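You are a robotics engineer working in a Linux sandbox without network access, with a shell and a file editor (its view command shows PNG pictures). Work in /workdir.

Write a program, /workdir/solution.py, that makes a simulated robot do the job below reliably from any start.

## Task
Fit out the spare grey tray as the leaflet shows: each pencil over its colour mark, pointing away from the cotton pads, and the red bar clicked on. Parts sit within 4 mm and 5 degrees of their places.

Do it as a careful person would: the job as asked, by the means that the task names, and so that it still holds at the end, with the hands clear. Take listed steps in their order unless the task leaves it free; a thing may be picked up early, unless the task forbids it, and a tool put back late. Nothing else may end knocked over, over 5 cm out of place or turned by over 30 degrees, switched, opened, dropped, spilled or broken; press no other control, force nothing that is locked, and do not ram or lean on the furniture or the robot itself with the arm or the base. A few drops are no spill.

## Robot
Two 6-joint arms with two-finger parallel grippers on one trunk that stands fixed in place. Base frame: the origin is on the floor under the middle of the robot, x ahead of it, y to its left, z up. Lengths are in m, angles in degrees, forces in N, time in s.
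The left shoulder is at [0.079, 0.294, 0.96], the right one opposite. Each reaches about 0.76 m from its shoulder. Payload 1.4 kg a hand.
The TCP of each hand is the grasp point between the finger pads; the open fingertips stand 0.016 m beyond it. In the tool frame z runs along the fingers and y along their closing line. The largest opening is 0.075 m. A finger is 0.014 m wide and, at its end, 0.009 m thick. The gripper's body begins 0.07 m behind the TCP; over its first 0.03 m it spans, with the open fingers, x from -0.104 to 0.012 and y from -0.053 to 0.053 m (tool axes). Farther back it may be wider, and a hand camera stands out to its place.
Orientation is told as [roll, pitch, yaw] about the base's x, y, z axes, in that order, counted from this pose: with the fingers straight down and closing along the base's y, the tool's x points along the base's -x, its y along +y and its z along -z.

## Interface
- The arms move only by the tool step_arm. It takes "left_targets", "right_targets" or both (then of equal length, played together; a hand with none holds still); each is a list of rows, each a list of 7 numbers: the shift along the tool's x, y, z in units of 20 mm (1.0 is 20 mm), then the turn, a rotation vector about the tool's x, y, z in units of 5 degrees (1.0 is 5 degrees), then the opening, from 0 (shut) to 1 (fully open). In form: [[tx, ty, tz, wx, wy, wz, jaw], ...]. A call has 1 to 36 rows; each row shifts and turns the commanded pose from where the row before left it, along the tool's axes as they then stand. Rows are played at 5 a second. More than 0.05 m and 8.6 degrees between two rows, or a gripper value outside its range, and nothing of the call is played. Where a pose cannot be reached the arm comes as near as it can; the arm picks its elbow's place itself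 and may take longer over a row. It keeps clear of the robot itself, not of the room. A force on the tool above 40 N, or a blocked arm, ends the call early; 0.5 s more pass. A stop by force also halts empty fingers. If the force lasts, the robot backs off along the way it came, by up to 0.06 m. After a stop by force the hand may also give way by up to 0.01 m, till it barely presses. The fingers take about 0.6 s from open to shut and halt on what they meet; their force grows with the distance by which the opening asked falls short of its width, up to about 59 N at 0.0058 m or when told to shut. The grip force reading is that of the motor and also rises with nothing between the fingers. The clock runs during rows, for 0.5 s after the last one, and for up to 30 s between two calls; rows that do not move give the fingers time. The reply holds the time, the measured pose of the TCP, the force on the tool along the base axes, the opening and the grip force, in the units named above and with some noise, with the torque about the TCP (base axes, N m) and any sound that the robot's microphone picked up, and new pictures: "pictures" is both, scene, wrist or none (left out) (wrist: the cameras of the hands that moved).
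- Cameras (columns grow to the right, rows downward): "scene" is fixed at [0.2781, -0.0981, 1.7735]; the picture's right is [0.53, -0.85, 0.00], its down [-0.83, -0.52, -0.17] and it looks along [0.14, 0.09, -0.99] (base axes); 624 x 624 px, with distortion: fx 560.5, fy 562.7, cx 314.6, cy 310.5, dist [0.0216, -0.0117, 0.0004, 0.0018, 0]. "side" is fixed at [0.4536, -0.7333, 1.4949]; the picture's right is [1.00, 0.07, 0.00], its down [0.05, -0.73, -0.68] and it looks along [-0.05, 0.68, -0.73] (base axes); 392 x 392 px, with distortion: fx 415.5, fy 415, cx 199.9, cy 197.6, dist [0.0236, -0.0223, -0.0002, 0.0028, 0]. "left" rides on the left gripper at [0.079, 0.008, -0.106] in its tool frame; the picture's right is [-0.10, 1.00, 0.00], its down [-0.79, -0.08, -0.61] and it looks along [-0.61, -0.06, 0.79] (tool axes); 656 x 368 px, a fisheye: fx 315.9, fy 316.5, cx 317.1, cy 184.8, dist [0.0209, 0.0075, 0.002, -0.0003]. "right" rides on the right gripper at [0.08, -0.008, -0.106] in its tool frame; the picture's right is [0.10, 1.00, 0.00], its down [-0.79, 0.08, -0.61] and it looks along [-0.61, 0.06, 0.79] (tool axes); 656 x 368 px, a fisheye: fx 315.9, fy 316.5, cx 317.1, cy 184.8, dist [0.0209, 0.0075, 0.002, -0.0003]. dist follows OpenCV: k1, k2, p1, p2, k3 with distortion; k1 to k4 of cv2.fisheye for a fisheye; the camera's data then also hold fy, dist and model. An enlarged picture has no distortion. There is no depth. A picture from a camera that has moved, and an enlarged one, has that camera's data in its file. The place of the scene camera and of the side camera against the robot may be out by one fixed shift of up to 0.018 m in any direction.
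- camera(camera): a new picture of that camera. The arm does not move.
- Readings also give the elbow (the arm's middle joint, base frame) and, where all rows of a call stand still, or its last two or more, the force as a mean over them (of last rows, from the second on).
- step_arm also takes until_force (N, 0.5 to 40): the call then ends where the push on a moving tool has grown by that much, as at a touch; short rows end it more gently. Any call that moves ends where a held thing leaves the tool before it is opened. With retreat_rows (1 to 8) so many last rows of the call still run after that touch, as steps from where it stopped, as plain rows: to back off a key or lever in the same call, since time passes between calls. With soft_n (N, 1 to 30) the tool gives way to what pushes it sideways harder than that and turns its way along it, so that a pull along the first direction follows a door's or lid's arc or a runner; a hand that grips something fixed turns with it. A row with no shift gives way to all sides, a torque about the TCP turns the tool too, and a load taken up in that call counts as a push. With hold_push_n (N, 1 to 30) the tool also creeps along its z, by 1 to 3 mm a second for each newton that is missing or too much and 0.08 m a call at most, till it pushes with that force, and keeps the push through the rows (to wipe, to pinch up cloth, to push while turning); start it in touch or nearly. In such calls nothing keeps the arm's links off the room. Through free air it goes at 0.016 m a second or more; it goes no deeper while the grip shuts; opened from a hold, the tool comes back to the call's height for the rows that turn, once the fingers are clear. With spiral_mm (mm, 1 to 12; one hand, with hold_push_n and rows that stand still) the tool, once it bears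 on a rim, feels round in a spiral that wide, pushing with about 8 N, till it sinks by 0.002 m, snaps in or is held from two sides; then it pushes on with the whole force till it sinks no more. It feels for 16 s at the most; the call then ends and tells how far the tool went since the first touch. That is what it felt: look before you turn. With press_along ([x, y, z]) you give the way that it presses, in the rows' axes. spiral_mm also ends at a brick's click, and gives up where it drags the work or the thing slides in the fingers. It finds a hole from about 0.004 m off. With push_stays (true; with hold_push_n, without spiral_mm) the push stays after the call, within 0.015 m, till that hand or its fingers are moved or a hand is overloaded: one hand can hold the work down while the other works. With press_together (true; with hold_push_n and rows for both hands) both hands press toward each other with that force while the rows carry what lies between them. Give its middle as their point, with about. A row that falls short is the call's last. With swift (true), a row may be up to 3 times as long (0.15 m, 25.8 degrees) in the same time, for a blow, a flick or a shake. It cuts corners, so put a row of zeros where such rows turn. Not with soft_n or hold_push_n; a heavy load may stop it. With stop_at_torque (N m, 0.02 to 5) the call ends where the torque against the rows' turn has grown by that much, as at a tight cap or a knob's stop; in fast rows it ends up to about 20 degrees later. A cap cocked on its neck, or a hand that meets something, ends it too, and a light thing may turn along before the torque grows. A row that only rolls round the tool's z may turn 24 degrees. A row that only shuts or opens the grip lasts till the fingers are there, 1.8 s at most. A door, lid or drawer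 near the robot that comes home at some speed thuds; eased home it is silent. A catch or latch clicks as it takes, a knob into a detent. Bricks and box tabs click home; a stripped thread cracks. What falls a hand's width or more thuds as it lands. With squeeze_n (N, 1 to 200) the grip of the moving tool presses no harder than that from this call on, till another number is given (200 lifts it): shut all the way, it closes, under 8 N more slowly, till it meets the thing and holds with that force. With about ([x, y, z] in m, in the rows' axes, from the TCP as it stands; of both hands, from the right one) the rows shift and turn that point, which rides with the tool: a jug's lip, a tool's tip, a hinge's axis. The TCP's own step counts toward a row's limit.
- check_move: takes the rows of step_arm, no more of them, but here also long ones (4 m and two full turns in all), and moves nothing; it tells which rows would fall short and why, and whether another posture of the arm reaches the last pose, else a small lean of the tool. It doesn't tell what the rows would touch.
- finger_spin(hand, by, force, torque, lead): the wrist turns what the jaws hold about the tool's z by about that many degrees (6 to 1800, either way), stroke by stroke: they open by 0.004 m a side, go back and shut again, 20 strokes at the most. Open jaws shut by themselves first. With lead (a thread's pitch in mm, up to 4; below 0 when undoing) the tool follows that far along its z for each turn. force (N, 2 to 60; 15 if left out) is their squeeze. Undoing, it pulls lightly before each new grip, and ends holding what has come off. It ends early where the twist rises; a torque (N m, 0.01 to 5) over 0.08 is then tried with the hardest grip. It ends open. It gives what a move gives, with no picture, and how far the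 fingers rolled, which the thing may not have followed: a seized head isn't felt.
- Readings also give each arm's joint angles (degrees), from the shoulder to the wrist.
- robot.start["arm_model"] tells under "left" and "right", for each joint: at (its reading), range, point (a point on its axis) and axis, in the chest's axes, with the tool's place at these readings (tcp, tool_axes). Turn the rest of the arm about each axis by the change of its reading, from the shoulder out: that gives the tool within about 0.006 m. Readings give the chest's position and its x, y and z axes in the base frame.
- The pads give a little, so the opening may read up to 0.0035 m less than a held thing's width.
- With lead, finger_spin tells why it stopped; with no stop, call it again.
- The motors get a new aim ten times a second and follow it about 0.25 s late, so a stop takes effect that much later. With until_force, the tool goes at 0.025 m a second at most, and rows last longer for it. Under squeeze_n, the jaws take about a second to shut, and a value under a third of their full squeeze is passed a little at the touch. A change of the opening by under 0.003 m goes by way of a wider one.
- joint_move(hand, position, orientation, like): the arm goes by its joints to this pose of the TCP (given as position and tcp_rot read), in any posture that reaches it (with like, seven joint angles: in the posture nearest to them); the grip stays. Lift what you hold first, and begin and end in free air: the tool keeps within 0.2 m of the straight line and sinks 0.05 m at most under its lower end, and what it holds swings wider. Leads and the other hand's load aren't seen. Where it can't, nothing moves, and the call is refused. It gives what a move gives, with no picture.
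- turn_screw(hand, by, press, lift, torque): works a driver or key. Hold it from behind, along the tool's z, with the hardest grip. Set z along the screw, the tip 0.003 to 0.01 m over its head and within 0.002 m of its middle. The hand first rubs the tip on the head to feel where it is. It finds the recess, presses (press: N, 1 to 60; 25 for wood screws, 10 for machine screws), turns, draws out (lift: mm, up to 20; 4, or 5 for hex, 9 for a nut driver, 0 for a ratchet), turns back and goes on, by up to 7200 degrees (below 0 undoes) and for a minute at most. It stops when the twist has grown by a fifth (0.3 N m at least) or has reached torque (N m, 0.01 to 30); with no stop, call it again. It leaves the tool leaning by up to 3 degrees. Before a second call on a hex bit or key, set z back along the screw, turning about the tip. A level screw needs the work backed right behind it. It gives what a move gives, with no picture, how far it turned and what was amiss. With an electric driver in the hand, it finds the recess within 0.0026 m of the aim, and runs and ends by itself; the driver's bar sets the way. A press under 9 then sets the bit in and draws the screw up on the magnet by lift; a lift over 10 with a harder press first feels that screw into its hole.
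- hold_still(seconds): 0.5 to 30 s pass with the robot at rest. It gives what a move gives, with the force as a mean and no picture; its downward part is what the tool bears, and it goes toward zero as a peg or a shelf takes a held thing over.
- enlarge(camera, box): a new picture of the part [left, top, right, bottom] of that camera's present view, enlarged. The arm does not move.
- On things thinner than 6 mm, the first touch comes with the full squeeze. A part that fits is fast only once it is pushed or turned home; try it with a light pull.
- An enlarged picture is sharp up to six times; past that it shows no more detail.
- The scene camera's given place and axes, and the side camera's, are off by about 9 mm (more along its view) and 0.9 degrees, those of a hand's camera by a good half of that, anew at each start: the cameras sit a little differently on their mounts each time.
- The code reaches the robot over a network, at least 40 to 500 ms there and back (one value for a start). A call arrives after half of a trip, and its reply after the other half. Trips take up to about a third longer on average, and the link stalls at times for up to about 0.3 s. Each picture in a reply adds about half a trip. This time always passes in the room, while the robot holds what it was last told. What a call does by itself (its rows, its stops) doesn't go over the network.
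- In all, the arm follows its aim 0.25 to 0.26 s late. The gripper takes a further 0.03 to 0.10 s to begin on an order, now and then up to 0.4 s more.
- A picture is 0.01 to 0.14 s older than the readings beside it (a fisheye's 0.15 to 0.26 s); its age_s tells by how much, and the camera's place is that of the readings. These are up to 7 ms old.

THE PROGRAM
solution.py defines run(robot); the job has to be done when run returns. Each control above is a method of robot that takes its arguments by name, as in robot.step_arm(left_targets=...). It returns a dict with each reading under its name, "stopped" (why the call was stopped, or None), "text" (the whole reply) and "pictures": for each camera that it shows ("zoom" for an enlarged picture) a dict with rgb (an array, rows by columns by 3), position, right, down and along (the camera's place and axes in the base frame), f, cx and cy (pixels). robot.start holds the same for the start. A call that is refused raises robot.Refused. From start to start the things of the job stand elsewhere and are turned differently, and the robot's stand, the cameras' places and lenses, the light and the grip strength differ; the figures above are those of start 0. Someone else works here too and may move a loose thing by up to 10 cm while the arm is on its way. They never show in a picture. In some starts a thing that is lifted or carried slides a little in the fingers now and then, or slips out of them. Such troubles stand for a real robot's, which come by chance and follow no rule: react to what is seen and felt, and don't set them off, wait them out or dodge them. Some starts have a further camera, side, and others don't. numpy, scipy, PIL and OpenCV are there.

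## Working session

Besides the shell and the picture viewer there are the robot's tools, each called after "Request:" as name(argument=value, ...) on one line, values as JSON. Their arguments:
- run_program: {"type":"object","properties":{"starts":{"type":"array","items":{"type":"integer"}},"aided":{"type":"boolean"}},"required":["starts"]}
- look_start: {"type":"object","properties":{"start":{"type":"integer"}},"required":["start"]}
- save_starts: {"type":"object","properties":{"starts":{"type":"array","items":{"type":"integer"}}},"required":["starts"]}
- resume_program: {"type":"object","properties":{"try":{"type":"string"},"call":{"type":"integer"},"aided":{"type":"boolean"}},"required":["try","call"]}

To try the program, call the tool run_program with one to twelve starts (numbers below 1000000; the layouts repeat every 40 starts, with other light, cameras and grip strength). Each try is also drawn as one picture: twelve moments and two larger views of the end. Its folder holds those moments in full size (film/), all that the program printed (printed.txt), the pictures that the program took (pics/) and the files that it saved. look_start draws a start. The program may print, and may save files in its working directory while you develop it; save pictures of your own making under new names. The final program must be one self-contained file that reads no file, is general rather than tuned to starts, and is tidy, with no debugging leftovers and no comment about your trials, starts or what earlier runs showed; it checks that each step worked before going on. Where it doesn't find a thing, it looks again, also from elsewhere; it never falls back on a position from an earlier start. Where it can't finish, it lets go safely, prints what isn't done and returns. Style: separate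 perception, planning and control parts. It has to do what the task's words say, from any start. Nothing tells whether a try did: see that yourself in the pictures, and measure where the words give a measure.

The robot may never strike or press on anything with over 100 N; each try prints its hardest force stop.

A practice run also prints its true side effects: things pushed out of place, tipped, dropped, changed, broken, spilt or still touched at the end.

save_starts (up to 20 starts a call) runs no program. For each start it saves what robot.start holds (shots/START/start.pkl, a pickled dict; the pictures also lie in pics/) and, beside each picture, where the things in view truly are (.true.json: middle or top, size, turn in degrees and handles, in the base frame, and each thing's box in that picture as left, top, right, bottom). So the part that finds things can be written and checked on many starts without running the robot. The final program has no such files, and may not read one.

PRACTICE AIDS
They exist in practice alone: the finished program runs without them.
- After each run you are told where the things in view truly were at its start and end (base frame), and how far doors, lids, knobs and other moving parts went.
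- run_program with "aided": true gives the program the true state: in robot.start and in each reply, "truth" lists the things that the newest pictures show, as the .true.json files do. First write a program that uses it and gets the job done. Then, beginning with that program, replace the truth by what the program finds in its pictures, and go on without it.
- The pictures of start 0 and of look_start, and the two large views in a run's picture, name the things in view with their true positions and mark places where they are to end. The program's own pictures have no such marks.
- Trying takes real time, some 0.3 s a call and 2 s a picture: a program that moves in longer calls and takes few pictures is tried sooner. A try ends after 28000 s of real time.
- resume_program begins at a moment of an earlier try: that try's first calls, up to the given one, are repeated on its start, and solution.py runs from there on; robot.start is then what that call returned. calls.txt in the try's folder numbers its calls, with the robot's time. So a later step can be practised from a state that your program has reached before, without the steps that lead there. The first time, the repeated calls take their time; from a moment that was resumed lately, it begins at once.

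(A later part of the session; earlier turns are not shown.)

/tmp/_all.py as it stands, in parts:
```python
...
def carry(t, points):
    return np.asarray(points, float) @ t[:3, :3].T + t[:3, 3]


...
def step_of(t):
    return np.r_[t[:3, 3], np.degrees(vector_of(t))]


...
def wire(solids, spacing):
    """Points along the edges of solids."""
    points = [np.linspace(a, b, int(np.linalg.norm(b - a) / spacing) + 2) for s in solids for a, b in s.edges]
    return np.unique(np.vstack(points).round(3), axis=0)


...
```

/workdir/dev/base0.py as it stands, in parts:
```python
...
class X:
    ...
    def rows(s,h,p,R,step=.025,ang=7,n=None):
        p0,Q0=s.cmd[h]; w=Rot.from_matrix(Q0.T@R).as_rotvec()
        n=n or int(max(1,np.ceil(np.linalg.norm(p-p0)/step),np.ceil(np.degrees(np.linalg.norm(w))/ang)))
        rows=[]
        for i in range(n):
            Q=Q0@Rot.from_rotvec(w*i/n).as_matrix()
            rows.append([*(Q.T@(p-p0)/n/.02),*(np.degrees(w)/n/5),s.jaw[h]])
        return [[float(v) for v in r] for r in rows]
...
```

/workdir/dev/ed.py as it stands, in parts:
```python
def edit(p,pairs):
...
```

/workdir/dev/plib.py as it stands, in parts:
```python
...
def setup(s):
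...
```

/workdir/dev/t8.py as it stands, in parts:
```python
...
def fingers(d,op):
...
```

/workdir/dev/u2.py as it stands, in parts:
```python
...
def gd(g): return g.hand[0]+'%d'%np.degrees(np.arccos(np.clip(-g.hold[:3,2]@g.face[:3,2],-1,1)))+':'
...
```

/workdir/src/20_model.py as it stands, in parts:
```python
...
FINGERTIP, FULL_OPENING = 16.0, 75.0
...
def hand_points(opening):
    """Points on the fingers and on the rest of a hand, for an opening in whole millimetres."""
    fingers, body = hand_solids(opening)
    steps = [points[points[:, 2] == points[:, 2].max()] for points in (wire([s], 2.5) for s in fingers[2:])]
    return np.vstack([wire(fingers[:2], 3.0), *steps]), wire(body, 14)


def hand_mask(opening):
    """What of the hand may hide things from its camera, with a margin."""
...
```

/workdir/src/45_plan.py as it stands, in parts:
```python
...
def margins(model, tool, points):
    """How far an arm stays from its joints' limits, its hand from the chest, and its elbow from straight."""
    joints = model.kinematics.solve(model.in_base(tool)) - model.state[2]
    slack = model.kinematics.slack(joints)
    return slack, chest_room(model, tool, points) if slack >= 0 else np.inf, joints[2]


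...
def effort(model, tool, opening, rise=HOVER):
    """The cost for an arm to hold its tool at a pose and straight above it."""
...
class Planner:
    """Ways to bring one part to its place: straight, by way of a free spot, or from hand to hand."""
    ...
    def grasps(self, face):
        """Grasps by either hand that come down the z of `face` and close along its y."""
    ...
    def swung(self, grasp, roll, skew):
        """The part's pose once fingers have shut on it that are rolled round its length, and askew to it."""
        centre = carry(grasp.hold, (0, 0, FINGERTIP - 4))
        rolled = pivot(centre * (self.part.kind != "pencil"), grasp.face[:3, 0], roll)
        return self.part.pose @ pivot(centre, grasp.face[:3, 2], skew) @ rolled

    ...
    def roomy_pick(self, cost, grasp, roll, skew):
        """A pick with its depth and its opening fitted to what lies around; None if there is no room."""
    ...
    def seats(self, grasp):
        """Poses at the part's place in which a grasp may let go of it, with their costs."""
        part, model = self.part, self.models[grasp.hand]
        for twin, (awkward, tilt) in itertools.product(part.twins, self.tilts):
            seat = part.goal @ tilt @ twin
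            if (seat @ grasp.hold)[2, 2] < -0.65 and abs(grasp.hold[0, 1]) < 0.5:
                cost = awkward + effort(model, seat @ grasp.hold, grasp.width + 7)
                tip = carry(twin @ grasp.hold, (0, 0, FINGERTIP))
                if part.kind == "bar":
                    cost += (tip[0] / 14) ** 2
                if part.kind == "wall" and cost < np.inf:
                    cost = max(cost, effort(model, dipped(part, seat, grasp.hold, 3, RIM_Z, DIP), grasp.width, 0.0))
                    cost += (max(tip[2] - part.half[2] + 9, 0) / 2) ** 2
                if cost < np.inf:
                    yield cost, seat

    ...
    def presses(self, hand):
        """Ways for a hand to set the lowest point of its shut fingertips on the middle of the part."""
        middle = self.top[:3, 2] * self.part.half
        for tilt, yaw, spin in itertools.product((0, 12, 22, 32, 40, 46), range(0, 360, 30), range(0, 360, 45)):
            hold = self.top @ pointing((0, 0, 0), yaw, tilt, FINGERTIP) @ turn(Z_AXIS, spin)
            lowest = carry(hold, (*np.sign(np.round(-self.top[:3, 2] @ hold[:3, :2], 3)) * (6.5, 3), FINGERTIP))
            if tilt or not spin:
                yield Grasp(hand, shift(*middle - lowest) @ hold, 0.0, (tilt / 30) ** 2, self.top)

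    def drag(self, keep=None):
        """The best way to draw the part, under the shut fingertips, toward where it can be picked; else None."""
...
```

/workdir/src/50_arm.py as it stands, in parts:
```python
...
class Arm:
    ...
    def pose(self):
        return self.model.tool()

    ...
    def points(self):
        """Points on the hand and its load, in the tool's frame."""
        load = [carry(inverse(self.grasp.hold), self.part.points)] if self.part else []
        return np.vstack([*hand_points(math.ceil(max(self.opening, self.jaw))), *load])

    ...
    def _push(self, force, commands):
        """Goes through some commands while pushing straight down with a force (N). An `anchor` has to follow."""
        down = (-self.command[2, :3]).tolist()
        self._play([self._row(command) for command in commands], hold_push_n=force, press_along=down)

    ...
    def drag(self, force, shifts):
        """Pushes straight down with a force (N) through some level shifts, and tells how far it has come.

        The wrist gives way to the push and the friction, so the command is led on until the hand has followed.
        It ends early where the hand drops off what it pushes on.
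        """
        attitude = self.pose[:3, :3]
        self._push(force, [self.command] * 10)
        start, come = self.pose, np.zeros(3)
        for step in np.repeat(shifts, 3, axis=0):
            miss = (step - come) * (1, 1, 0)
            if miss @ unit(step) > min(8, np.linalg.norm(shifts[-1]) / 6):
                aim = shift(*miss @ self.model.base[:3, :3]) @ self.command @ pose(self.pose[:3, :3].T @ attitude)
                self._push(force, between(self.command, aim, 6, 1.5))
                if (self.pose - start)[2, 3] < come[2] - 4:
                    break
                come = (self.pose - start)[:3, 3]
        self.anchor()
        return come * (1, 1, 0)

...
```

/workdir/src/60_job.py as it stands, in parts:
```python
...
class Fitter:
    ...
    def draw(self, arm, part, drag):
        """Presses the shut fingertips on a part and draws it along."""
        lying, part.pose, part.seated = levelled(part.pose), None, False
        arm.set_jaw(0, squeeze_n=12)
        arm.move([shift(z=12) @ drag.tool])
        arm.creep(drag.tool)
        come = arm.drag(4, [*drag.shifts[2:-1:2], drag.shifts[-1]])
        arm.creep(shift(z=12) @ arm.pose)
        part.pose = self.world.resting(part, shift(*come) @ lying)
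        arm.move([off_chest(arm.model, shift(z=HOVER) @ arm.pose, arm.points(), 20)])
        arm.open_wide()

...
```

```bash
cd /workdir && for s in 13; do echo "### $s"; awk '/=====/{f=1} f' runs/041_start$s/out.txt | cut -c1-160 | head -90; done
```

```text
### 13
[35 107] ===== first pencil rest r152 (307.2 -91.4 746.7) (297.6 -89.0 752.8)
[35 107]   plan None
[35 107] PRINT first pencil rest: no hand can take it where it lies
[35 107]   free_hands
[35 107] ===== first pencil rest r206 (307.2 -91.4 746.7) (297.6 -89.0 752.8)
[35 107]   SEARCH first pencil rest
[44 145] survey scene (310.4 -86.2 749.4 0.8 -0.2 0.6)
[44 145]   located first pencil rest (-117.1 36.0 -5.0 -67.7 -71.7 71.7) False
[47 164]  look r 0.96 494  (3.8 -0.6 -0.3) open 74.9
[49 171]  look r 0.75 219  (-0.8 3.5 1.1) open 74.9
[49 171]   track first pencil rest sh 0.83 n 10 g 0.41 d (30.4 1.0 0.0 0.0 0.3 -2.1)  WIDE 
[49 171]   STUDY first pencil rest True (-111.5 37.6 0.6 -1.0 -0.6 93.3) 
[49 171]   plan 12.3 l tip(0.0 0.0 -0.7) z(0.0 0.0 -10.0) w6.0 open 16 swing (30.0 0.0 0.0)
[54 216]  look l 0.95 148  (1.0 -0.9 0.2) open 75.1
[54 216]   track first pencil rest sh 1.00 n 33 g 0.50 d (-0.8 0.8 0.1 0.1 0.1 0.3)   
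[54 216]   plan 12.2 l tip(0.0 0.0 -0.7) z(0.0 0.0 -10.0) w6.0 open 16 swing (30.0 -0.0 0.0)
[55 240]    jaw 16.0 -> 16.4 0.1 (-0.1 0.1 0.4)
[57 244]    creep (7.0 0.2 15.0 -0.3 -0.3 0.8) F (5.6 -2.5 11.2)
[58 245]    creep (6.7 0.3 15.1 -0.3 -0.3 0.8) F (4.0 0.4 9.6)
[59 247]    creep (6.7 0.4 15.2 -0.3 -0.4 0.8) F (3.5 0.9 7.5)
[60 249]    creep (6.6 0.4 15.0 -0.2 -0.5 0.7) F (3.3 0.2 9.8)
[60 249] PRINT first pencil rest: the fingers have met something
[60 249]   free_hands
[61 250]    jaw 21.2 -> 21.5 0.0 (-0.6 1.8 3.4)
[62 252]    creep (-0.0 -0.4 0.7 -0.4 -0.0 -0.3) F (0.9 -0.5 -0.4)
[64 256]    jaw 50.0 -> 50.2 0.0 (-0.1 0.3 0.4)
[64 256] ===== first pencil rest r377 (307.7 -88.7 749.1) (290.0 -96.6 748.2)
[64 256]   SEARCH first pencil rest
[65 257]    jaw 40.0 -> 40.2 0.0 (0.3 -0.5 0.2)
[75 267] survey scene (310.4 -86.2 749.4 0.8 -0.2 0.6)
[75 267]   located first pencil rest (-116.9 36.0 -5.0 -67.6 -71.7 71.7) False
[78 286]  look r 0.95 475  (0.1 -0.7 0.1) open 74.9
[80 293]  look r 0.78 224  (0.2 0.6 0.0) open 74.9
[80 293]   track first pencil rest sh 1.00 n 9 g 0.42 d (1.0 -0.0 -0.2 0.0 0.0 0.2)   
[80 293]   STUDY first pencil rest True (-111.2 37.5 0.6 -0.9 -1.1 93.3) 
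[80 293]   plan 13.1 l tip(15.5 0.0 -0.7) z(0.0 0.0 -10.0) w6.0 open 16 swing (30.0 -0.0 -0.0)
[85 334]  look l 0.91 138  (-0.5 -0.3 -0.7) open 75.0
[85 334]   track first pencil rest sh 1.00 n 35 g 0.50 d (-1.6 1.0 0.3 0.1 0.5 0.2)   
[85 334]   plan 12.7 l tip(15.5 0.0 -0.7) z(0.0 0.0 -10.0) w6.0 open 20 swing (30.0 -0.0 -0.0)
[86 352]    jaw 20.0 -> 20.7 1.1 (6.9 -3.3 -3.8)
[88 356]    creep (24.9 -4.3 11.8 -2.0 -4.3 0.2) F (7.9 0.3 10.7)
[89 359]    creep (24.5 -4.2 12.1 -1.8 -4.7 0.1) F (8.6 0.1 9.4)
[90 362]    creep (24.4 -4.0 11.9 -1.8 -4.8 0.1) F (9.1 0.5 8.3)
[91 364]    creep (24.5 -4.1 12.1 -1.9 -4.9 0.0) F (8.2 -1.7 10.5)
[91 364] PRINT first pencil rest: the fingers have met something
[91 364]   free_hands
[92 366]    jaw 25.7 -> 26.0 0.1 (0.4 0.2 1.6)
[93 367]    creep (-0.7 -0.1 -0.7 -0.3 -0.1 -0.3) F (0.1 -0.1 -0.1)
[95 371] ===== first pencil rest r514 (308.5 -87.4 750.9) (289.5 -97.2 748.5)
[95 371]   SEARCH first pencil rest
[104 380] survey scene (310.4 -86.2 749.4 0.8 -0.2 0.6)
[104 380]   located first pencil rest (-106.5 43.3 0.8 0.0 -0.0 93.0) False
[107 396]  look r 0.94 496  (4.1 0.8 -1.4) open 74.9
[109 404]  look r 0.80 238  (2.1 0.3 -0.3) open 74.9
[109 404]   track first pencil rest sh 0.75 n 3 g 0.52 d (-1.6 0.5 -0.0 -0.0 0.1 -0.7)   
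[109 404]   STUDY first pencil rest True (-106.6 39.8 2.8 -3.7 -0.1 92.9) 
[109 404]   plan 16.3 r tip(2.0 0.0 -3.8) z(1.7 0.0 -9.8) w6.0 open 16 swing (30.0 -0.0 0.0)
[110 435]    jaw 62.0 -> 62.1 0.0 (-0.3 -0.1 0.0)
[112 440]  look r 0.74 104  (0.5 -0.7 -1.2) open 62.1
[112 440]   track first pencil rest sh 0.69 n 36 g 0.66 d (-1.3 -1.0 -0.2 -0.1 -0.0 1.2)   
[112 440]   plan 16.1 r tip(2.0 0.0 -3.8) z(1.7 0.0 -9.8) w6.0 open 16 swing (30.0 -0.0 0.0)
[113 472]    jaw 16.0 -> 16.1 0.1 (0.4 -0.2 -0.6)
[115 476]    creep (3.1 -1.3 13.6 -1.1 0.2 -0.7) F (5.2 -0.2 12.8)
[116 478]    creep (3.0 -1.4 13.3 -1.2 -0.1 -0.5) F (4.6 0.5 12.9)
[117 479]    creep (2.8 -1.4 13.5 -1.1 -0.2 -0.4) F (4.3 0.2 12.2)
[118 481]    creep (2.7 -1.5 13.8 -1.1 -0.2 -0.4) F (3.0 -2.2 11.0)
[118 481] PRINT first pencil rest: the fingers have met something
[118 481]   free_hands
[119 482]    jaw 20.9 -> 20.3 0.2 (-1.4 -1.8 3.5)
[120 484]    creep (1.5 1.0 -0.7 0.4 -0.0 0.2) F (-0.9 0.3 -0.4)
[122 487]    jaw 40.0 -> 39.6 0.0 (0.2 0.1 0.2)
[122 487] ===== first pencil rest r667 (308.5 -87.4 750.9) (287.4 -97.4 753.8)
[122 487]   SEARCH first pencil rest
[132 498] survey scene (310.4 -86.2 749.4 0.8 -0.2 0.6)
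[132 498]   located first pencil rest (-105.3 38.7 0.8 0.1 0.1 93.1) False
[135 517]  look r 0.92 487  (2.2 0.4 -0.4) open 74.7
[137 524]  look r 0.78 244  (3.0 0.5 -0.5) open 74.7
[137 524]   track first pencil rest sh 0.62 n 8 g 0.67 d (-1.1 -2.2 -0.3 0.0 -0.7 2.5)   
[137 524]   STUDY first pencil rest True (-103.0 37.8 0.5 0.7 -0.4 95.6) 
[137 524]   plan 18.4 l tip(42.5 0.0 -1.8) z(-3.4 0.0 -9.4) w6.0 open 19 swing (20.9 -2.7 -14.8)
[141 570]    jaw 62.0 -> 61.9 0.2 (0.5 -0.3 -0.3)
[143 576]  look l 0.58 142  MULTI (5.1 2.2 -0.6) open 61.9
[143 576]   track first pencil rest sh 0.89 n 42 g 0.73 d (1.5 1.5 -0.4 0.1 0.1 -2.3)   
[143 576]   plan 45.3 l tip(42.5 0.0 -1.8) z(-3.4 0.0 -9.4) w6.0 open 19 swing (20.9 -2.7 -14.8)
[144 608]    jaw 18.8 -> 19.1 0.1 (-0.7 0.5 -0.3)
[146 611]    creep (2.9 0.2 13.9 0.3 0.2 0.7) F (2.6 2.0 11.6)
[147 613]    creep (3.1 0.1 14.2 0.2 0.1 0.6) F (2.1 1.5 10.4)
[148 615]    creep (2.9 0.2 13.9 0.1 0.1 0.6) F (2.6 0.8 11.8)
[149 617]    creep (2.6 0.1 13.9 -0.0 -0.0 0.5) F (2.4 1.3 12.0)
[149 617] PRINT first pencil rest: the fingers have met something
```

```bash
cd /workdir && for s in 145 105; do echo "### $s"; awk '/=====/{f=1} f' runs/041_start$s/out.txt | cut -c1-140 | head -75; done
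```

```text
### 145
[35 103] ===== first pencil rest r138 (412.4 -98.7 759.0) (426.4 -91.1 749.7)
[35 103]   plan 4.6 l tip(-0.0 4.6 2.5) z(-0.0 -8.5 5.3) w0.0 DRAG (-180.0 210.0 0.0)40 swing (0.0 0.0 0.0)
[40 142]  look l 0.86 389  (-0.1 -1.5 -0.8) open 74.9
[40 142]   track first pencil rest sh 0.93 n 63 g 0.79 d (2.6 -0.7 0.4 0.1 0.7 1.8)   
[40 142]   plan 4.9 l tip(-0.0 4.6 2.5) z(-0.0 -8.5 5.3) w0.0 DRAG (-180.0 210.0 0.0)40 swing (-0.0 -0.0 0.0)
[41 153]    jaw 0.0 -> 0.1 0.1 (0.0 0.1 0.0)
[43 156]    creep (-0.7 0.8 0.6 0.0 0.2 0.1) F (-1.5 1.5 1.9)
[44 159]     push (683.5 158.3 762.5) (32.2 0.7 -100.1) (-2.4 1.4 3.8)
[45 161]     push (697.1 170.3 762.2) (32.1 0.9 -100.7) (-5.7 0.7 3.2)
[46 163]     push (703.9 193.8 762.5) (33.0 0.8 -101.0) (4.2 -2.9 3.5)
[47 165]     push (697.0 207.3 756.8) (30.9 -1.2 -101.8) (3.7 -4.2 4.1)
[48 166]    press 4 (19.9 46.0 -6.2 -1.8 -0.3 -1.7) None ''
[49 167]    creep (0.4 -0.1 1.7 -0.0 -0.1 -0.0) F (4.7 -0.9 -1.4)
[51 170]   plan 10.2 l tip(-0.0 4.6 2.5) z(-0.0 -8.5 5.3) w0.0 DRAG (-190.0 170.0 0.0)36 swing (-0.0 -0.0 0.0)
[53 186]  look l 0.90 352  (-0.0 -0.7 0.2) open 75.0
[53 186]   track first pencil rest sh 0.95 n 60 g 0.83 d (31.0 -0.1 0.1 0.1 -0.0 0.3)  WIDE 
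[53 186]   plan None
[53 186] PRINT first pencil rest: no hand can take it where it lies
[53 186]   free_hands
[53 186] ===== first pencil rest r276 (410.1 -97.0 752.5) (426.4 -91.1 749.7)
[53 186]   SEARCH first pencil rest
[62 210] survey scene (428.0 -106.6 745.1 0.1 -1.2 -0.2)
[62 210]   located first pencil rest (306.5 285.0 -4.9 74.4 60.6 60.1) False
[65 228]  look l 0.82 307  (1.5 -0.4 2.8) open 75.0
[67 232]  look l 0.73 204  (-0.0 0.4 1.1) open 75.0
[67 232]   track first pencil rest sh 1.00 n 65 g 0.74 d (1.2 0.2 0.2 0.0 0.3 0.3)   
[67 232]   STUDY first pencil rest True (306.8 286.1 -4.5 74.7 60.9 60.6) 
[67 232]   plan None
[67 232] PRINT first pencil rest: no hand can take it where it lies
[67 232]   free_hands
[67 232] ===== first pencil rest r342 (409.4 -97.1 751.1) (426.4 -91.1 749.7)
[67 232]   SEARCH first pencil rest
[76 259] survey scene (428.0 -106.6 745.1 0.1 -1.2 -0.2)
[76 259]   located first pencil rest (306.6 285.1 -4.9 74.5 60.6 60.2) False
[79 276]  look l 0.83 302  (0.4 -0.4 1.5) open 75.0
[81 280]  look l 0.77 219  (0.2 0.0 0.7) open 75.0
[81 280]   track first pencil rest sh 1.00 n 65 g 0.72 d (1.0 0.2 0.1 0.1 0.3 0.2)   
[81 280]   STUDY first pencil rest True (307.0 286.0 -4.6 74.7 60.9 60.6) 
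[81 280]   plan None
[81 280] PRINT first pencil rest: no hand can take it where it lies
[81 280]   free_hands
[81 280] ===== first pencil rest r403 (408.9 -97.2 750.6) (426.4 -91.1 749.7)
[81 280]   SEARCH first pencil rest
[90 302] survey scene (428.0 -106.6 745.1 0.1 -1.2 -0.2)
[90 302]   located first pencil rest (306.6 285.0 -5.0 74.4 60.6 60.1) False
[93 319]  look l 0.84 306  (0.7 -0.2 1.4) open 75.0
[95 323]  look l 0.75 198  (0.2 -0.2 0.9) open 75.0
[95 323]   track first pencil rest sh 1.00 n 67 g 0.79 d (1.3 0.2 0.2 -0.0 0.3 0.3)   
[95 323]   STUDY first pencil rest True (306.8 286.1 -4.4 74.7 60.8 60.5) 
[95 323]   plan None
[95 323] PRINT first pencil rest: no hand can take it where it lies
[95 323]   free_hands
[95 323] ===== first pencil rest r455 (408.5 -97.3 750.4) (426.4 -91.1 749.7)
[95 323]   SEARCH first pencil rest
[104 344] survey scene (428.0 -106.6 745.1 0.1 -1.2 -0.2)
[104 344]   located first pencil rest (306.4 284.8 -4.9 74.3 60.7 60.0) False
[107 362]  look l 0.83 305  (1.6 -0.3 2.0) open 75.0
[109 366]  look l 0.78 200  (0.6 -0.2 2.3) open 75.0
[109 366]   track first pencil rest sh 1.00 n 67 g 0.78 d (1.5 0.4 0.5 -0.0 0.3 0.5)   
[109 366]   STUDY first pencil rest True (306.8 286.1 -4.3 74.6 60.8 60.7) 
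[109 366]   plan None
[109 366] PRINT first pencil rest: no hand can take it where it lies
[109 366]   free_hands
[109 366] ===== first pencil rest r507 (408.2 -97.7 750.3) (426.4 -91.1 749.7)
[109 366]   SEARCH first pencil rest
[118 388] survey scene (428.0 -106.6 745.1 0.1 -1.2 -0.2)
[118 388]   located first pencil rest (306.4 284.8 -4.9 74.4 60.7 60.0) False
[121 407]  look l 0.84 310  (0.2 0.2 0.3) open 75.0
[123 411]  look l 0.73 193  (0.3 0.0 0.7) open 75.0
[123 411]   track first pencil rest sh 1.00 n 67 g 0.78 d (1.3 0.5 0.1 -0.0 0.4 0.4)   
[123 411]   STUDY first pencil rest True (306.7 286.1 -4.2 74.7 60.9 60.8) 
[123 411]   plan None
[123 411] PRINT first pencil rest: no hand can take it where it lies
[123 411] PRINT Given up at: first pencil rest
[123 411]   free_hands
### 105
[35 106] ===== first pencil rest r141 (409.9 -99.4 752.7) (425.5 -94.5 750.7)
[35 106]   plan 4.4 l tip(-0.0 4.6 2.5) z(-0.0 -8.5 5.3) w0.0 DRAG (-180.0 210.0 0.0)40 swing (0.0 -0.0 0.0)
[40 146]  look l 0.83 418  (-1.7 -0.2 -0.2) open 74.6
[40 146]   track first pencil rest sh 0.95 n 62 g 0.76 d (2.6 -0.6 0.2 0.1 0.5 1.3)   
[40 146]   plan 8.6 l tip(0.0 4.6 2.5) z(-0.0 -8.5 5.3) w0.0 DRAG (-180.0 210.0 0.0)40 swing (0.0 -0.0 0.0)
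[42 159]  look l 0.85 342  (0.5 -0.4 0.8) open 74.6
[42 159]   track first pencil rest sh 1.00 n 62 g 0.74 d (-2.5 -0.8 0.1 0.2 -0.9 -1.4)   
[42 159]   plan 7.0 l tip(-0.0 4.6 2.5) z(-0.0 -8.5 5.3) w0.0 DRAG (-180.0 210.0 0.0)40 swing (0.0 -0.0 0.0)
[44 172]  look l 0.82 415  (-0.3 -0.1 -0.0) open 74.6
[44 172]   track first pencil rest sh 0.98 n 65 g 0.77 d (1.8 -0.5 0.5 0.1 0.8 1.2)   
[44 172]   plan 9.9 l tip(0.0 4.6 2.5) z(-0.0 -8.5 5.3) w0.0 DRAG (-180.0 210.0 0.0)39 swing (0.0 -0.0 -0.0)
[46 186]  look l 0.89 330  (1.2 0.2 0.1) open 74.6
[46 186]   track first pencil rest sh 0.98 n 60 g 0.76 d (-1.1 -0.6 0.1 0.1 -0.5 -0.9)   
[46 186]   plan 10.8 l tip(0.0 4.6 2.5) z(-0.0 -8.5 5.3) w0.0 DRAG (10.0 150.0 0.0)16 swing (-0.0 0.0 0.0)
[47 196]    jaw 0.0 -> 0.0 0.0 (-0.1 -0.0 -0.7)
[49 199]    creep (0.3 -0.3 1.8 0.0 0.1 0.0) F (0.5 -0.4 1.4)
[50 202]     push (686.7 153.1 760.6) (-31.9 -0.6 79.7) (-4.1 0.3 4.0)
[51 204]     push (699.2 162.7 761.0) (-31.3 0.5 79.4) (1.3 -1.0 1.9)
[52 205]     push (700.5 171.9 760.2) (-31.0 0.1 79.5) (-5.5 -0.1 4.3)
[53 207]     push (702.7 188.1 760.4) (-31.1 0.0 79.0) (2.2 -1.4 3.0)
[54 208]     push (702.2 214.2 760.3) (-30.9 -0.6 79.6) (4.9 -2.4 4.8)
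[55 210]     push (698.4 237.5 759.6) (-29.7 -0.7 80.2) (-4.3 -1.4 4.5)
[56 212]     push (697.5 254.4 759.8) (-29.7 -0.8 79.5) (0.0 -1.3 4.0)
[57 213]     push (696.8 276.7 760.1) (-29.6 -0.9 79.6) (1.9 -0.1 3.4)
[58 215]     push (698.3 290.7 759.9) (-30.2 -0.2 79.6) (1.5 -1.8 3.6)
[59 216]     push (698.4 305.0 759.2) (-30.0 -0.6 79.5) (-2.2 -1.7 4.3)
[60 217]    press 4 (17.4 150.1 -1.4 0.1 -0.3 -0.3) None ''
[61 219]    creep (1.8 0.1 4.8 0.0 -0.6 -0.0) F (1.1 -0.2 -1.5)
[63 222]   plan 3.0 l tip(1.3 4.6 2.2) z(2.6 -8.5 4.6) w0.0 DRAG (-190.0 60.0 0.0)25 swing (0.0 0.0 0.0)
[65 246]  look l 0.74 195  (-0.1 -1.5 2.4) open 74.6
[65 246]   track first pencil rest sh 1.00 n 65 g 0.59 d (-6.3 0.7 13.1 -0.0 0.1 0.8)   
[65 246]   plan 3.8 l tip(1.3 4.6 2.2) z(2.6 -8.5 4.6) w0.0 DRAG (-200.0 70.0 0.0)26 swing (0.0 -0.0 -0.0)
[66 258]    jaw 0.0 -> 0.0 0.0 (-0.1 -0.1 -0.9)
[68 261]    creep (2.0 0.5 4.1 0.1 -0.4 0.1) F (0.7 0.8 0.8)
[69 264]     push (712.8 294.1 760.4) (-34.2 -1.5 109.8) (-3.7 0.6 4.3)
[70 266]     push (720.0 302.7 760.1) (-33.5 -1.4 109.5) (-3.5 -1.6 3.7)
[71 267]     push (719.0 314.4 760.4) (-33.2 -1.1 109.4) (-0.8 -0.4 1.6)
[72 269]     push (715.2 335.7 760.0) (-32.2 -1.7 109.9) (-1.3 -1.2 3.9)
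[73 271]     push (709.8 356.0 759.9) (-33.1 -1.6 110.0) (3.5 -0.4 4.3)
[74 272]     push (690.4 372.1 759.8) (-33.5 -2.0 110.2) (5.1 -1.0 3.7)
[75 274]     push (660.6 374.9 753.8) (-31.6 -2.6 110.4) (3.5 0.3 6.8)
[76 275]    press 4 (-42.6 78.1 -8.3 0.4 0.2 0.5) None ''
[77 277]    creep (-0.2 -0.2 0.7 -0.1 0.0 -0.0) F (4.5 0.1 -1.5)
[79 280]   plan 25.8 l tip(-42.2 1.6 -0.0) z(5.9 -8.1 0.0) w17.6 open 55 swing (-0.0 -45.0 0.0)
[81 315]  look l 0.71 83  (-0.2 -0.4 2.3) open 74.9
[81 315]   track first pencil rest sh 1.00 n 58 g 0.80 d (-1.8 -0.1 1.4 0.3 1.4 0.3)   
[81 315]   plan 2.7 l tip(-2.5 7.3 5.1) z(-0.0 -7.7 6.4) w0.0 DRAG (-180.0 0.0 0.0)19 swing (0.0 0.0 -0.0)
[83 350]  look l 0.81 155  (-0.1 -0.3 -0.0) open 74.9
[83 350]   track first pencil rest sh 1.00 n 73 g 0.77 d (1.2 0.4 0.7 0.1 -0.2 -0.4)   
[83 350]   plan 2.7 l tip(-2.5 7.3 5.1) z(-0.0 -7.7 6.4) w0.0 DRAG (-180.0 0.0 0.0)19 swing (0.0 0.0 -0.0)
[84 361]    jaw 0.0 -> 0.0 0.0 (-0.1 0.1 -0.0)
[86 364]    creep (-0.8 0.0 2.0 0.0 0.0 0.0) F (-1.2 -0.1 1.8)
[87 367]     push (687.3 370.8 761.4) (31.2 -26.6 -62.1) (-3.2 -1.6 4.8)
[88 369]     push (684.2 371.3 761.5) (33.4 -27.4 -63.0) (4.3 -0.3 3.6)
[89 370]     push (672.5 370.9 761.8) (30.8 -26.4 -62.0) (4.8 -0.1 3.7)
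[90 372]     push (652.7 371.8 761.0) (30.4 -26.0 -62.3) (3.6 -0.3 4.5)
[91 374]     push (631.3 372.3 760.4) (30.7 -26.3 -62.1) (4.2 -1.2 4.9)
[92 376]     push (610.4 372.7 760.3) (30.0 -26.2 -61.6) (2.5 0.0 5.9)
[93 378]     push (589.6 372.8 759.7) (29.9 -26.1 -61.4) (2.2 -0.9 5.0)
[94 379]     push (568.1 373.0 759.8) (29.5 -26.4 -61.4) (3.2 -0.1 6.5)
[95 381]     push (547.0 372.5 759.1) (29.6 -26.2 -61.6) (3.1 0.5 4.6)
[96 382]     push (527.6 371.9 759.0) (29.6 -26.0 -61.5) (3.5 -0.4 6.4)
[97 384]     push (506.2 372.7 759.0) (29.4 -25.7 -61.2) (3.2 -0.8 7.4)
[98 385]    press 4 (-169.9 0.9 0.0 0.4 -0.9 -0.1) None ''
[99 387]    creep (1.2 0.2 2.3 0.1 -0.4 -0.1) F (0.1 -0.3 -0.1)
[101 390]   plan 16.1 l tip(0.0 -2.6 0.0) z(0.0 -10.0 0.0) w17.6 open 34 swing (-0.0 0.0 -0.0)
[103 419]  look l 1.00 44  (1.9 0.3 1.8) open 75.2
[103 419]   track first pencil rest sh 0.93 n 71 g 0.43 d (1.9 0.1 7.6 -0.2 -0.5 0.3)   
[103 419]   plan 16.1 l tip(0.0 -2.6 0.0) z(0.0 -10.0 0.0) w17.6 open 34 swing (0.0 0.0 -0.0)
[104 453]    jaw 33.6 -> 35.9 0.0 (2.1 -0.7 0.8)
[106 457]    creep (-0.1 -0.2 1.3 -0.0 0.0 0.2) F (-0.4 0.1 3.2)
[107 458]    creep (-0.8 -0.2 3.4 -0.0 0.2 0.1) F (-2.0 -0.7 5.2)
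[108 460]    jaw 0.0 -> 17.2 22.0 (0.2 0.2 0.4)
[109 462]    creep (1.3 0.3 0.6 0.1 0.1 -0.0) F (0.1 -0.7 -0.7)
[110 463]   HANDOVER (-59.4 98.1 91.6 45.0 7.9 18.9) r tip(33.0 -0.0 -5.0) z(1.7 -0.0 -9.8) w6.0
```

```bash
cd /workdir && cat > /tmp/e4.py <<'EOF'
exec(open('dev/ed.py').read())
edit('src/20_model.py',[
('''    steps = [points[points[:, 2] == points[:, 2].max()] for points in (wire([s], 2.5) for s in fingers[2:])]
    return np.vstack([wire(fingers[:2], 3.0), *steps]), wire(body, 14)
''','''    steps = [points[points[:, 2] == points[:, 2].max()] for points in (wire([s], 2.5) for s in fingers[2:])]
    backs = [np.linspace((x, side * (opening / 2 + 9.5), -12), (x, side * (opening / 2 + 25), -50), 15)
             for x in (7, -12, -30) for side in (-1, 1)]
    return np.vstack([wire(fingers[:2], 3.0), *steps, *backs]), wire(body, 14)
''')])
edit('src/45_plan.py',[
('''            if (seat @ grasp.hold)[2, 2] < -0.65 and abs(grasp.hold[0, 1]) < 0.5:''',
 '''            if (seat @ grasp.hold)[2, 2] < (-0.85 if part.kind == "bar" else -0.65) and abs(grasp.hold[0, 1]) < 0.5:'''),
('sway=20','sway=10'),('* (6.5, 3), FINGERTIP','* (6.5, 6), FINGERTIP')])
edit('src/50_arm.py',[
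('''        attitude = self.pose[:3, :3]
        self._push(force, [self.command] * 10)
        start, come = self.pose, np.zeros(3)
''','''        start = self.pose
        self._push(force, [self.command] * 10)
        come = (self.pose - start)[:3, 3]
'''),('pose(self.pose[:3, :3].T @ attitude)','pose(self.pose[:3, :3].T @ start[:3, :3])')])
edit('src/60_job.py',[('arm.drag(4, [','arm.drag(5, [')])
EOF
python /tmp/e4.py; ls runs | grep -E 'start(13|53|93)$'
cat > /tmp/b.py <<'EOF'
exec(open('/workdir/dev/u2.py').read().split("if __name__")[0])
W,M,O=setup(13); p=W.parts[1]; P=Planner(W,M,p); print(step_of(p.pose)); rows=[]
for g in P.grasps(P.top):
  if abs(carry(g.hold,(0,0,16))[0])<36:
    for roll in (13,17,21,25,30,-13,-17,-21,-25,-30):
      for skew in (0,):
        t=P.swung(g,roll,skew)@g.hold; m=M[g.hand]
        mg=margins(m,t,np.vstack(hand_points(18)))
        if mg[0]<0.8 or mg[1]<8: continue
        k=P.roomy_pick(0,g,roll,skew)
        if k and k.cost<np.inf: rows.append((effort(m,t,18,12.)+k.cost+g.cost,gd(g),carry(k.grasp.hold,(0,0,16)).round(),g.hold[:3,2].round(2),roll,np.round(mg),'crowd %.1f open %.0f'%(k.cost,k.opening)))
for r in sorted(rows,key=lambda r:r[0])[:25]: print(*r)
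EOF
export OMP_NUM_THREADS=1 OPENBLAS_NUM_THREADS=1; python /tmp/b.py & python dev/u2.py 10 13 25; wait
```

```text
040_start93
041_start13
10 [406. -45.] fi(181,-218,8|59)r10:1r-7w6z-5 se(168,-123,8|165)r10:1w6z-5 re(288,7,3|101)r46:21r21k-30w8z6Sr10:1w8z4 12s
[-112.    37.     0.8    0.     0.   -87. ]
7.027506078105272 r10: [14.  0. -0.] [-0.17  0.   -0.98] -25 [ 46.  21. 118.] crowd 4.2 open 15
7.235222834614714 l0: [-16.   0.  -2.] [ 0.  0. -1.] -25 [27. 19. 80.] crowd 4.1 open 15
7.530648788970899 l10: [-14.   0.  -1.] [ 0.17  0.   -0.98] -25 [34. 17. 94.] crowd 3.5 open 15
7.593386618393141 r10: [-2.  0. -0.] [-0.17  0.   -0.98] -25 [ 45.  21. 115.] crowd 4.1 open 15
7.59459161965281 l0: [-31.   0.  -2.] [ 0.  0. -1.] -25 [30. 18. 85.] crowd 3.8 open 15
8.1079962173931 r10: [29.  0.  2.] [-0.17  0.   -0.98] -25 [ 47.  22. 121.] crowd 5.1 open 15
8.314764002467838 l0: [0. 0. 1.] [ 0.  0. -1.] -25 [24. 20. 74.] crowd 4.7 open 15
8.323341256210586 l10: [ 2.  0. -1.] [ 0.17  0.   -0.98] -25 [32. 18. 89.] crowd 4.1 open 15
9.76104521244701 r19: [-4.  0.  3.] [-0.34  0.   -0.94] -25 [ 49.  19. 123.] crowd 5.5 open 15
9.933907436069845 r10: [-18.   0.  -1.] [-0.17  0.   -0.98] -25 [ 43.  20. 112.] crowd 3.8 open 15
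10.175232030801064 r19: [12.  0.  3.] [-0.34  0.   -0.94] -25 [ 49.  20. 126.] crowd 6.1 open 15
10.246878610568752 r10: [-33.   0.  -1.] [-0.17  0.   -0.98] -25 [ 41.  19. 109.] crowd 3.5 open 15
10.704320796404605 l0: [16.  0.  1.] [ 0.  0. -1.] -25 [21. 21. 68.] crowd 5.1 open 15
12.16094465804332 r19: [-20.   0.   2.] [-0.34  0.   -0.94] -25 [ 47.  18. 121.] crowd 4.8 open 15
12.450484797654793 r19: [-35.   0.   2.] [-0.34  0.   -0.94] -25 [ 46.  17. 118.] crowd 4.4 open 15
13.068366076092115 l0: [31.  0.  3.] [ 0.  0. -1.] -25 [18. 22. 61.] crowd 7.3 open 15
31.792505092866794 r10: [14.  0. -3.] [-0.17  0.   -0.98] -21 [ 48.  15. 121.] crowd 2.0 open 19
32.12237958681441 r10: [29.  0. -3.] [-0.17  0.   -0.98] -21 [ 49.  16. 124.] crowd 2.2 open 19
32.494629209122635 r10: [-2.  0. -3.] [-0.17  0.   -0.98] -21 [ 46.  14. 118.] crowd 1.9 open 19
33.027915261880494 l10: [-29.   0.  -1.] [ 0.17  0.   -0.98] -25 [36. 16. 98.] crowd 3.3 open 19
33.264135912254574 l10: [-14.   0.  -3.] [ 0.17  0.   -0.98] -21 [35. 11. 97.] crowd 1.9 open 19
33.37492184031781 r19: [-4.  0. -1.] [-0.34  0.   -0.94] -21 [ 48.  13. 127.] crowd 2.1 open 19
33.412076585084385 l0: [-16.   0.  -4.] [ 0.  0. -1.] -21 [29. 12. 83.] crowd 3.0 open 19
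33.42372091207242 r0: [16.  0. -2.] [ 0.  0. -1.] -25 [ 41.  16. 110.] crowd 4.3 open 15
33.44814991206492 r19: [12.  0. -1.] [-0.34  0.   -0.94] -21 [ 46.  13. 129.] crowd 2.4 open 19
13 [306. -95.] fi(-112,37,0|93)l27:22r-21k-15w6z6Sr10:0w6z-5 se(293,79,0|84)r10:6r-21k15w6z-0 re(261,-135,8|8)r10:7w14z-8Sr0:2w8z3 53s
25 [406. -95.] fi(293,4,0|91)r0:14r38w6z1 se(276,252,0|73)D3(-170,200)l32:l0:16w18z-3H re(211,-151,10|26)r19:2r7w8z5 50s
```

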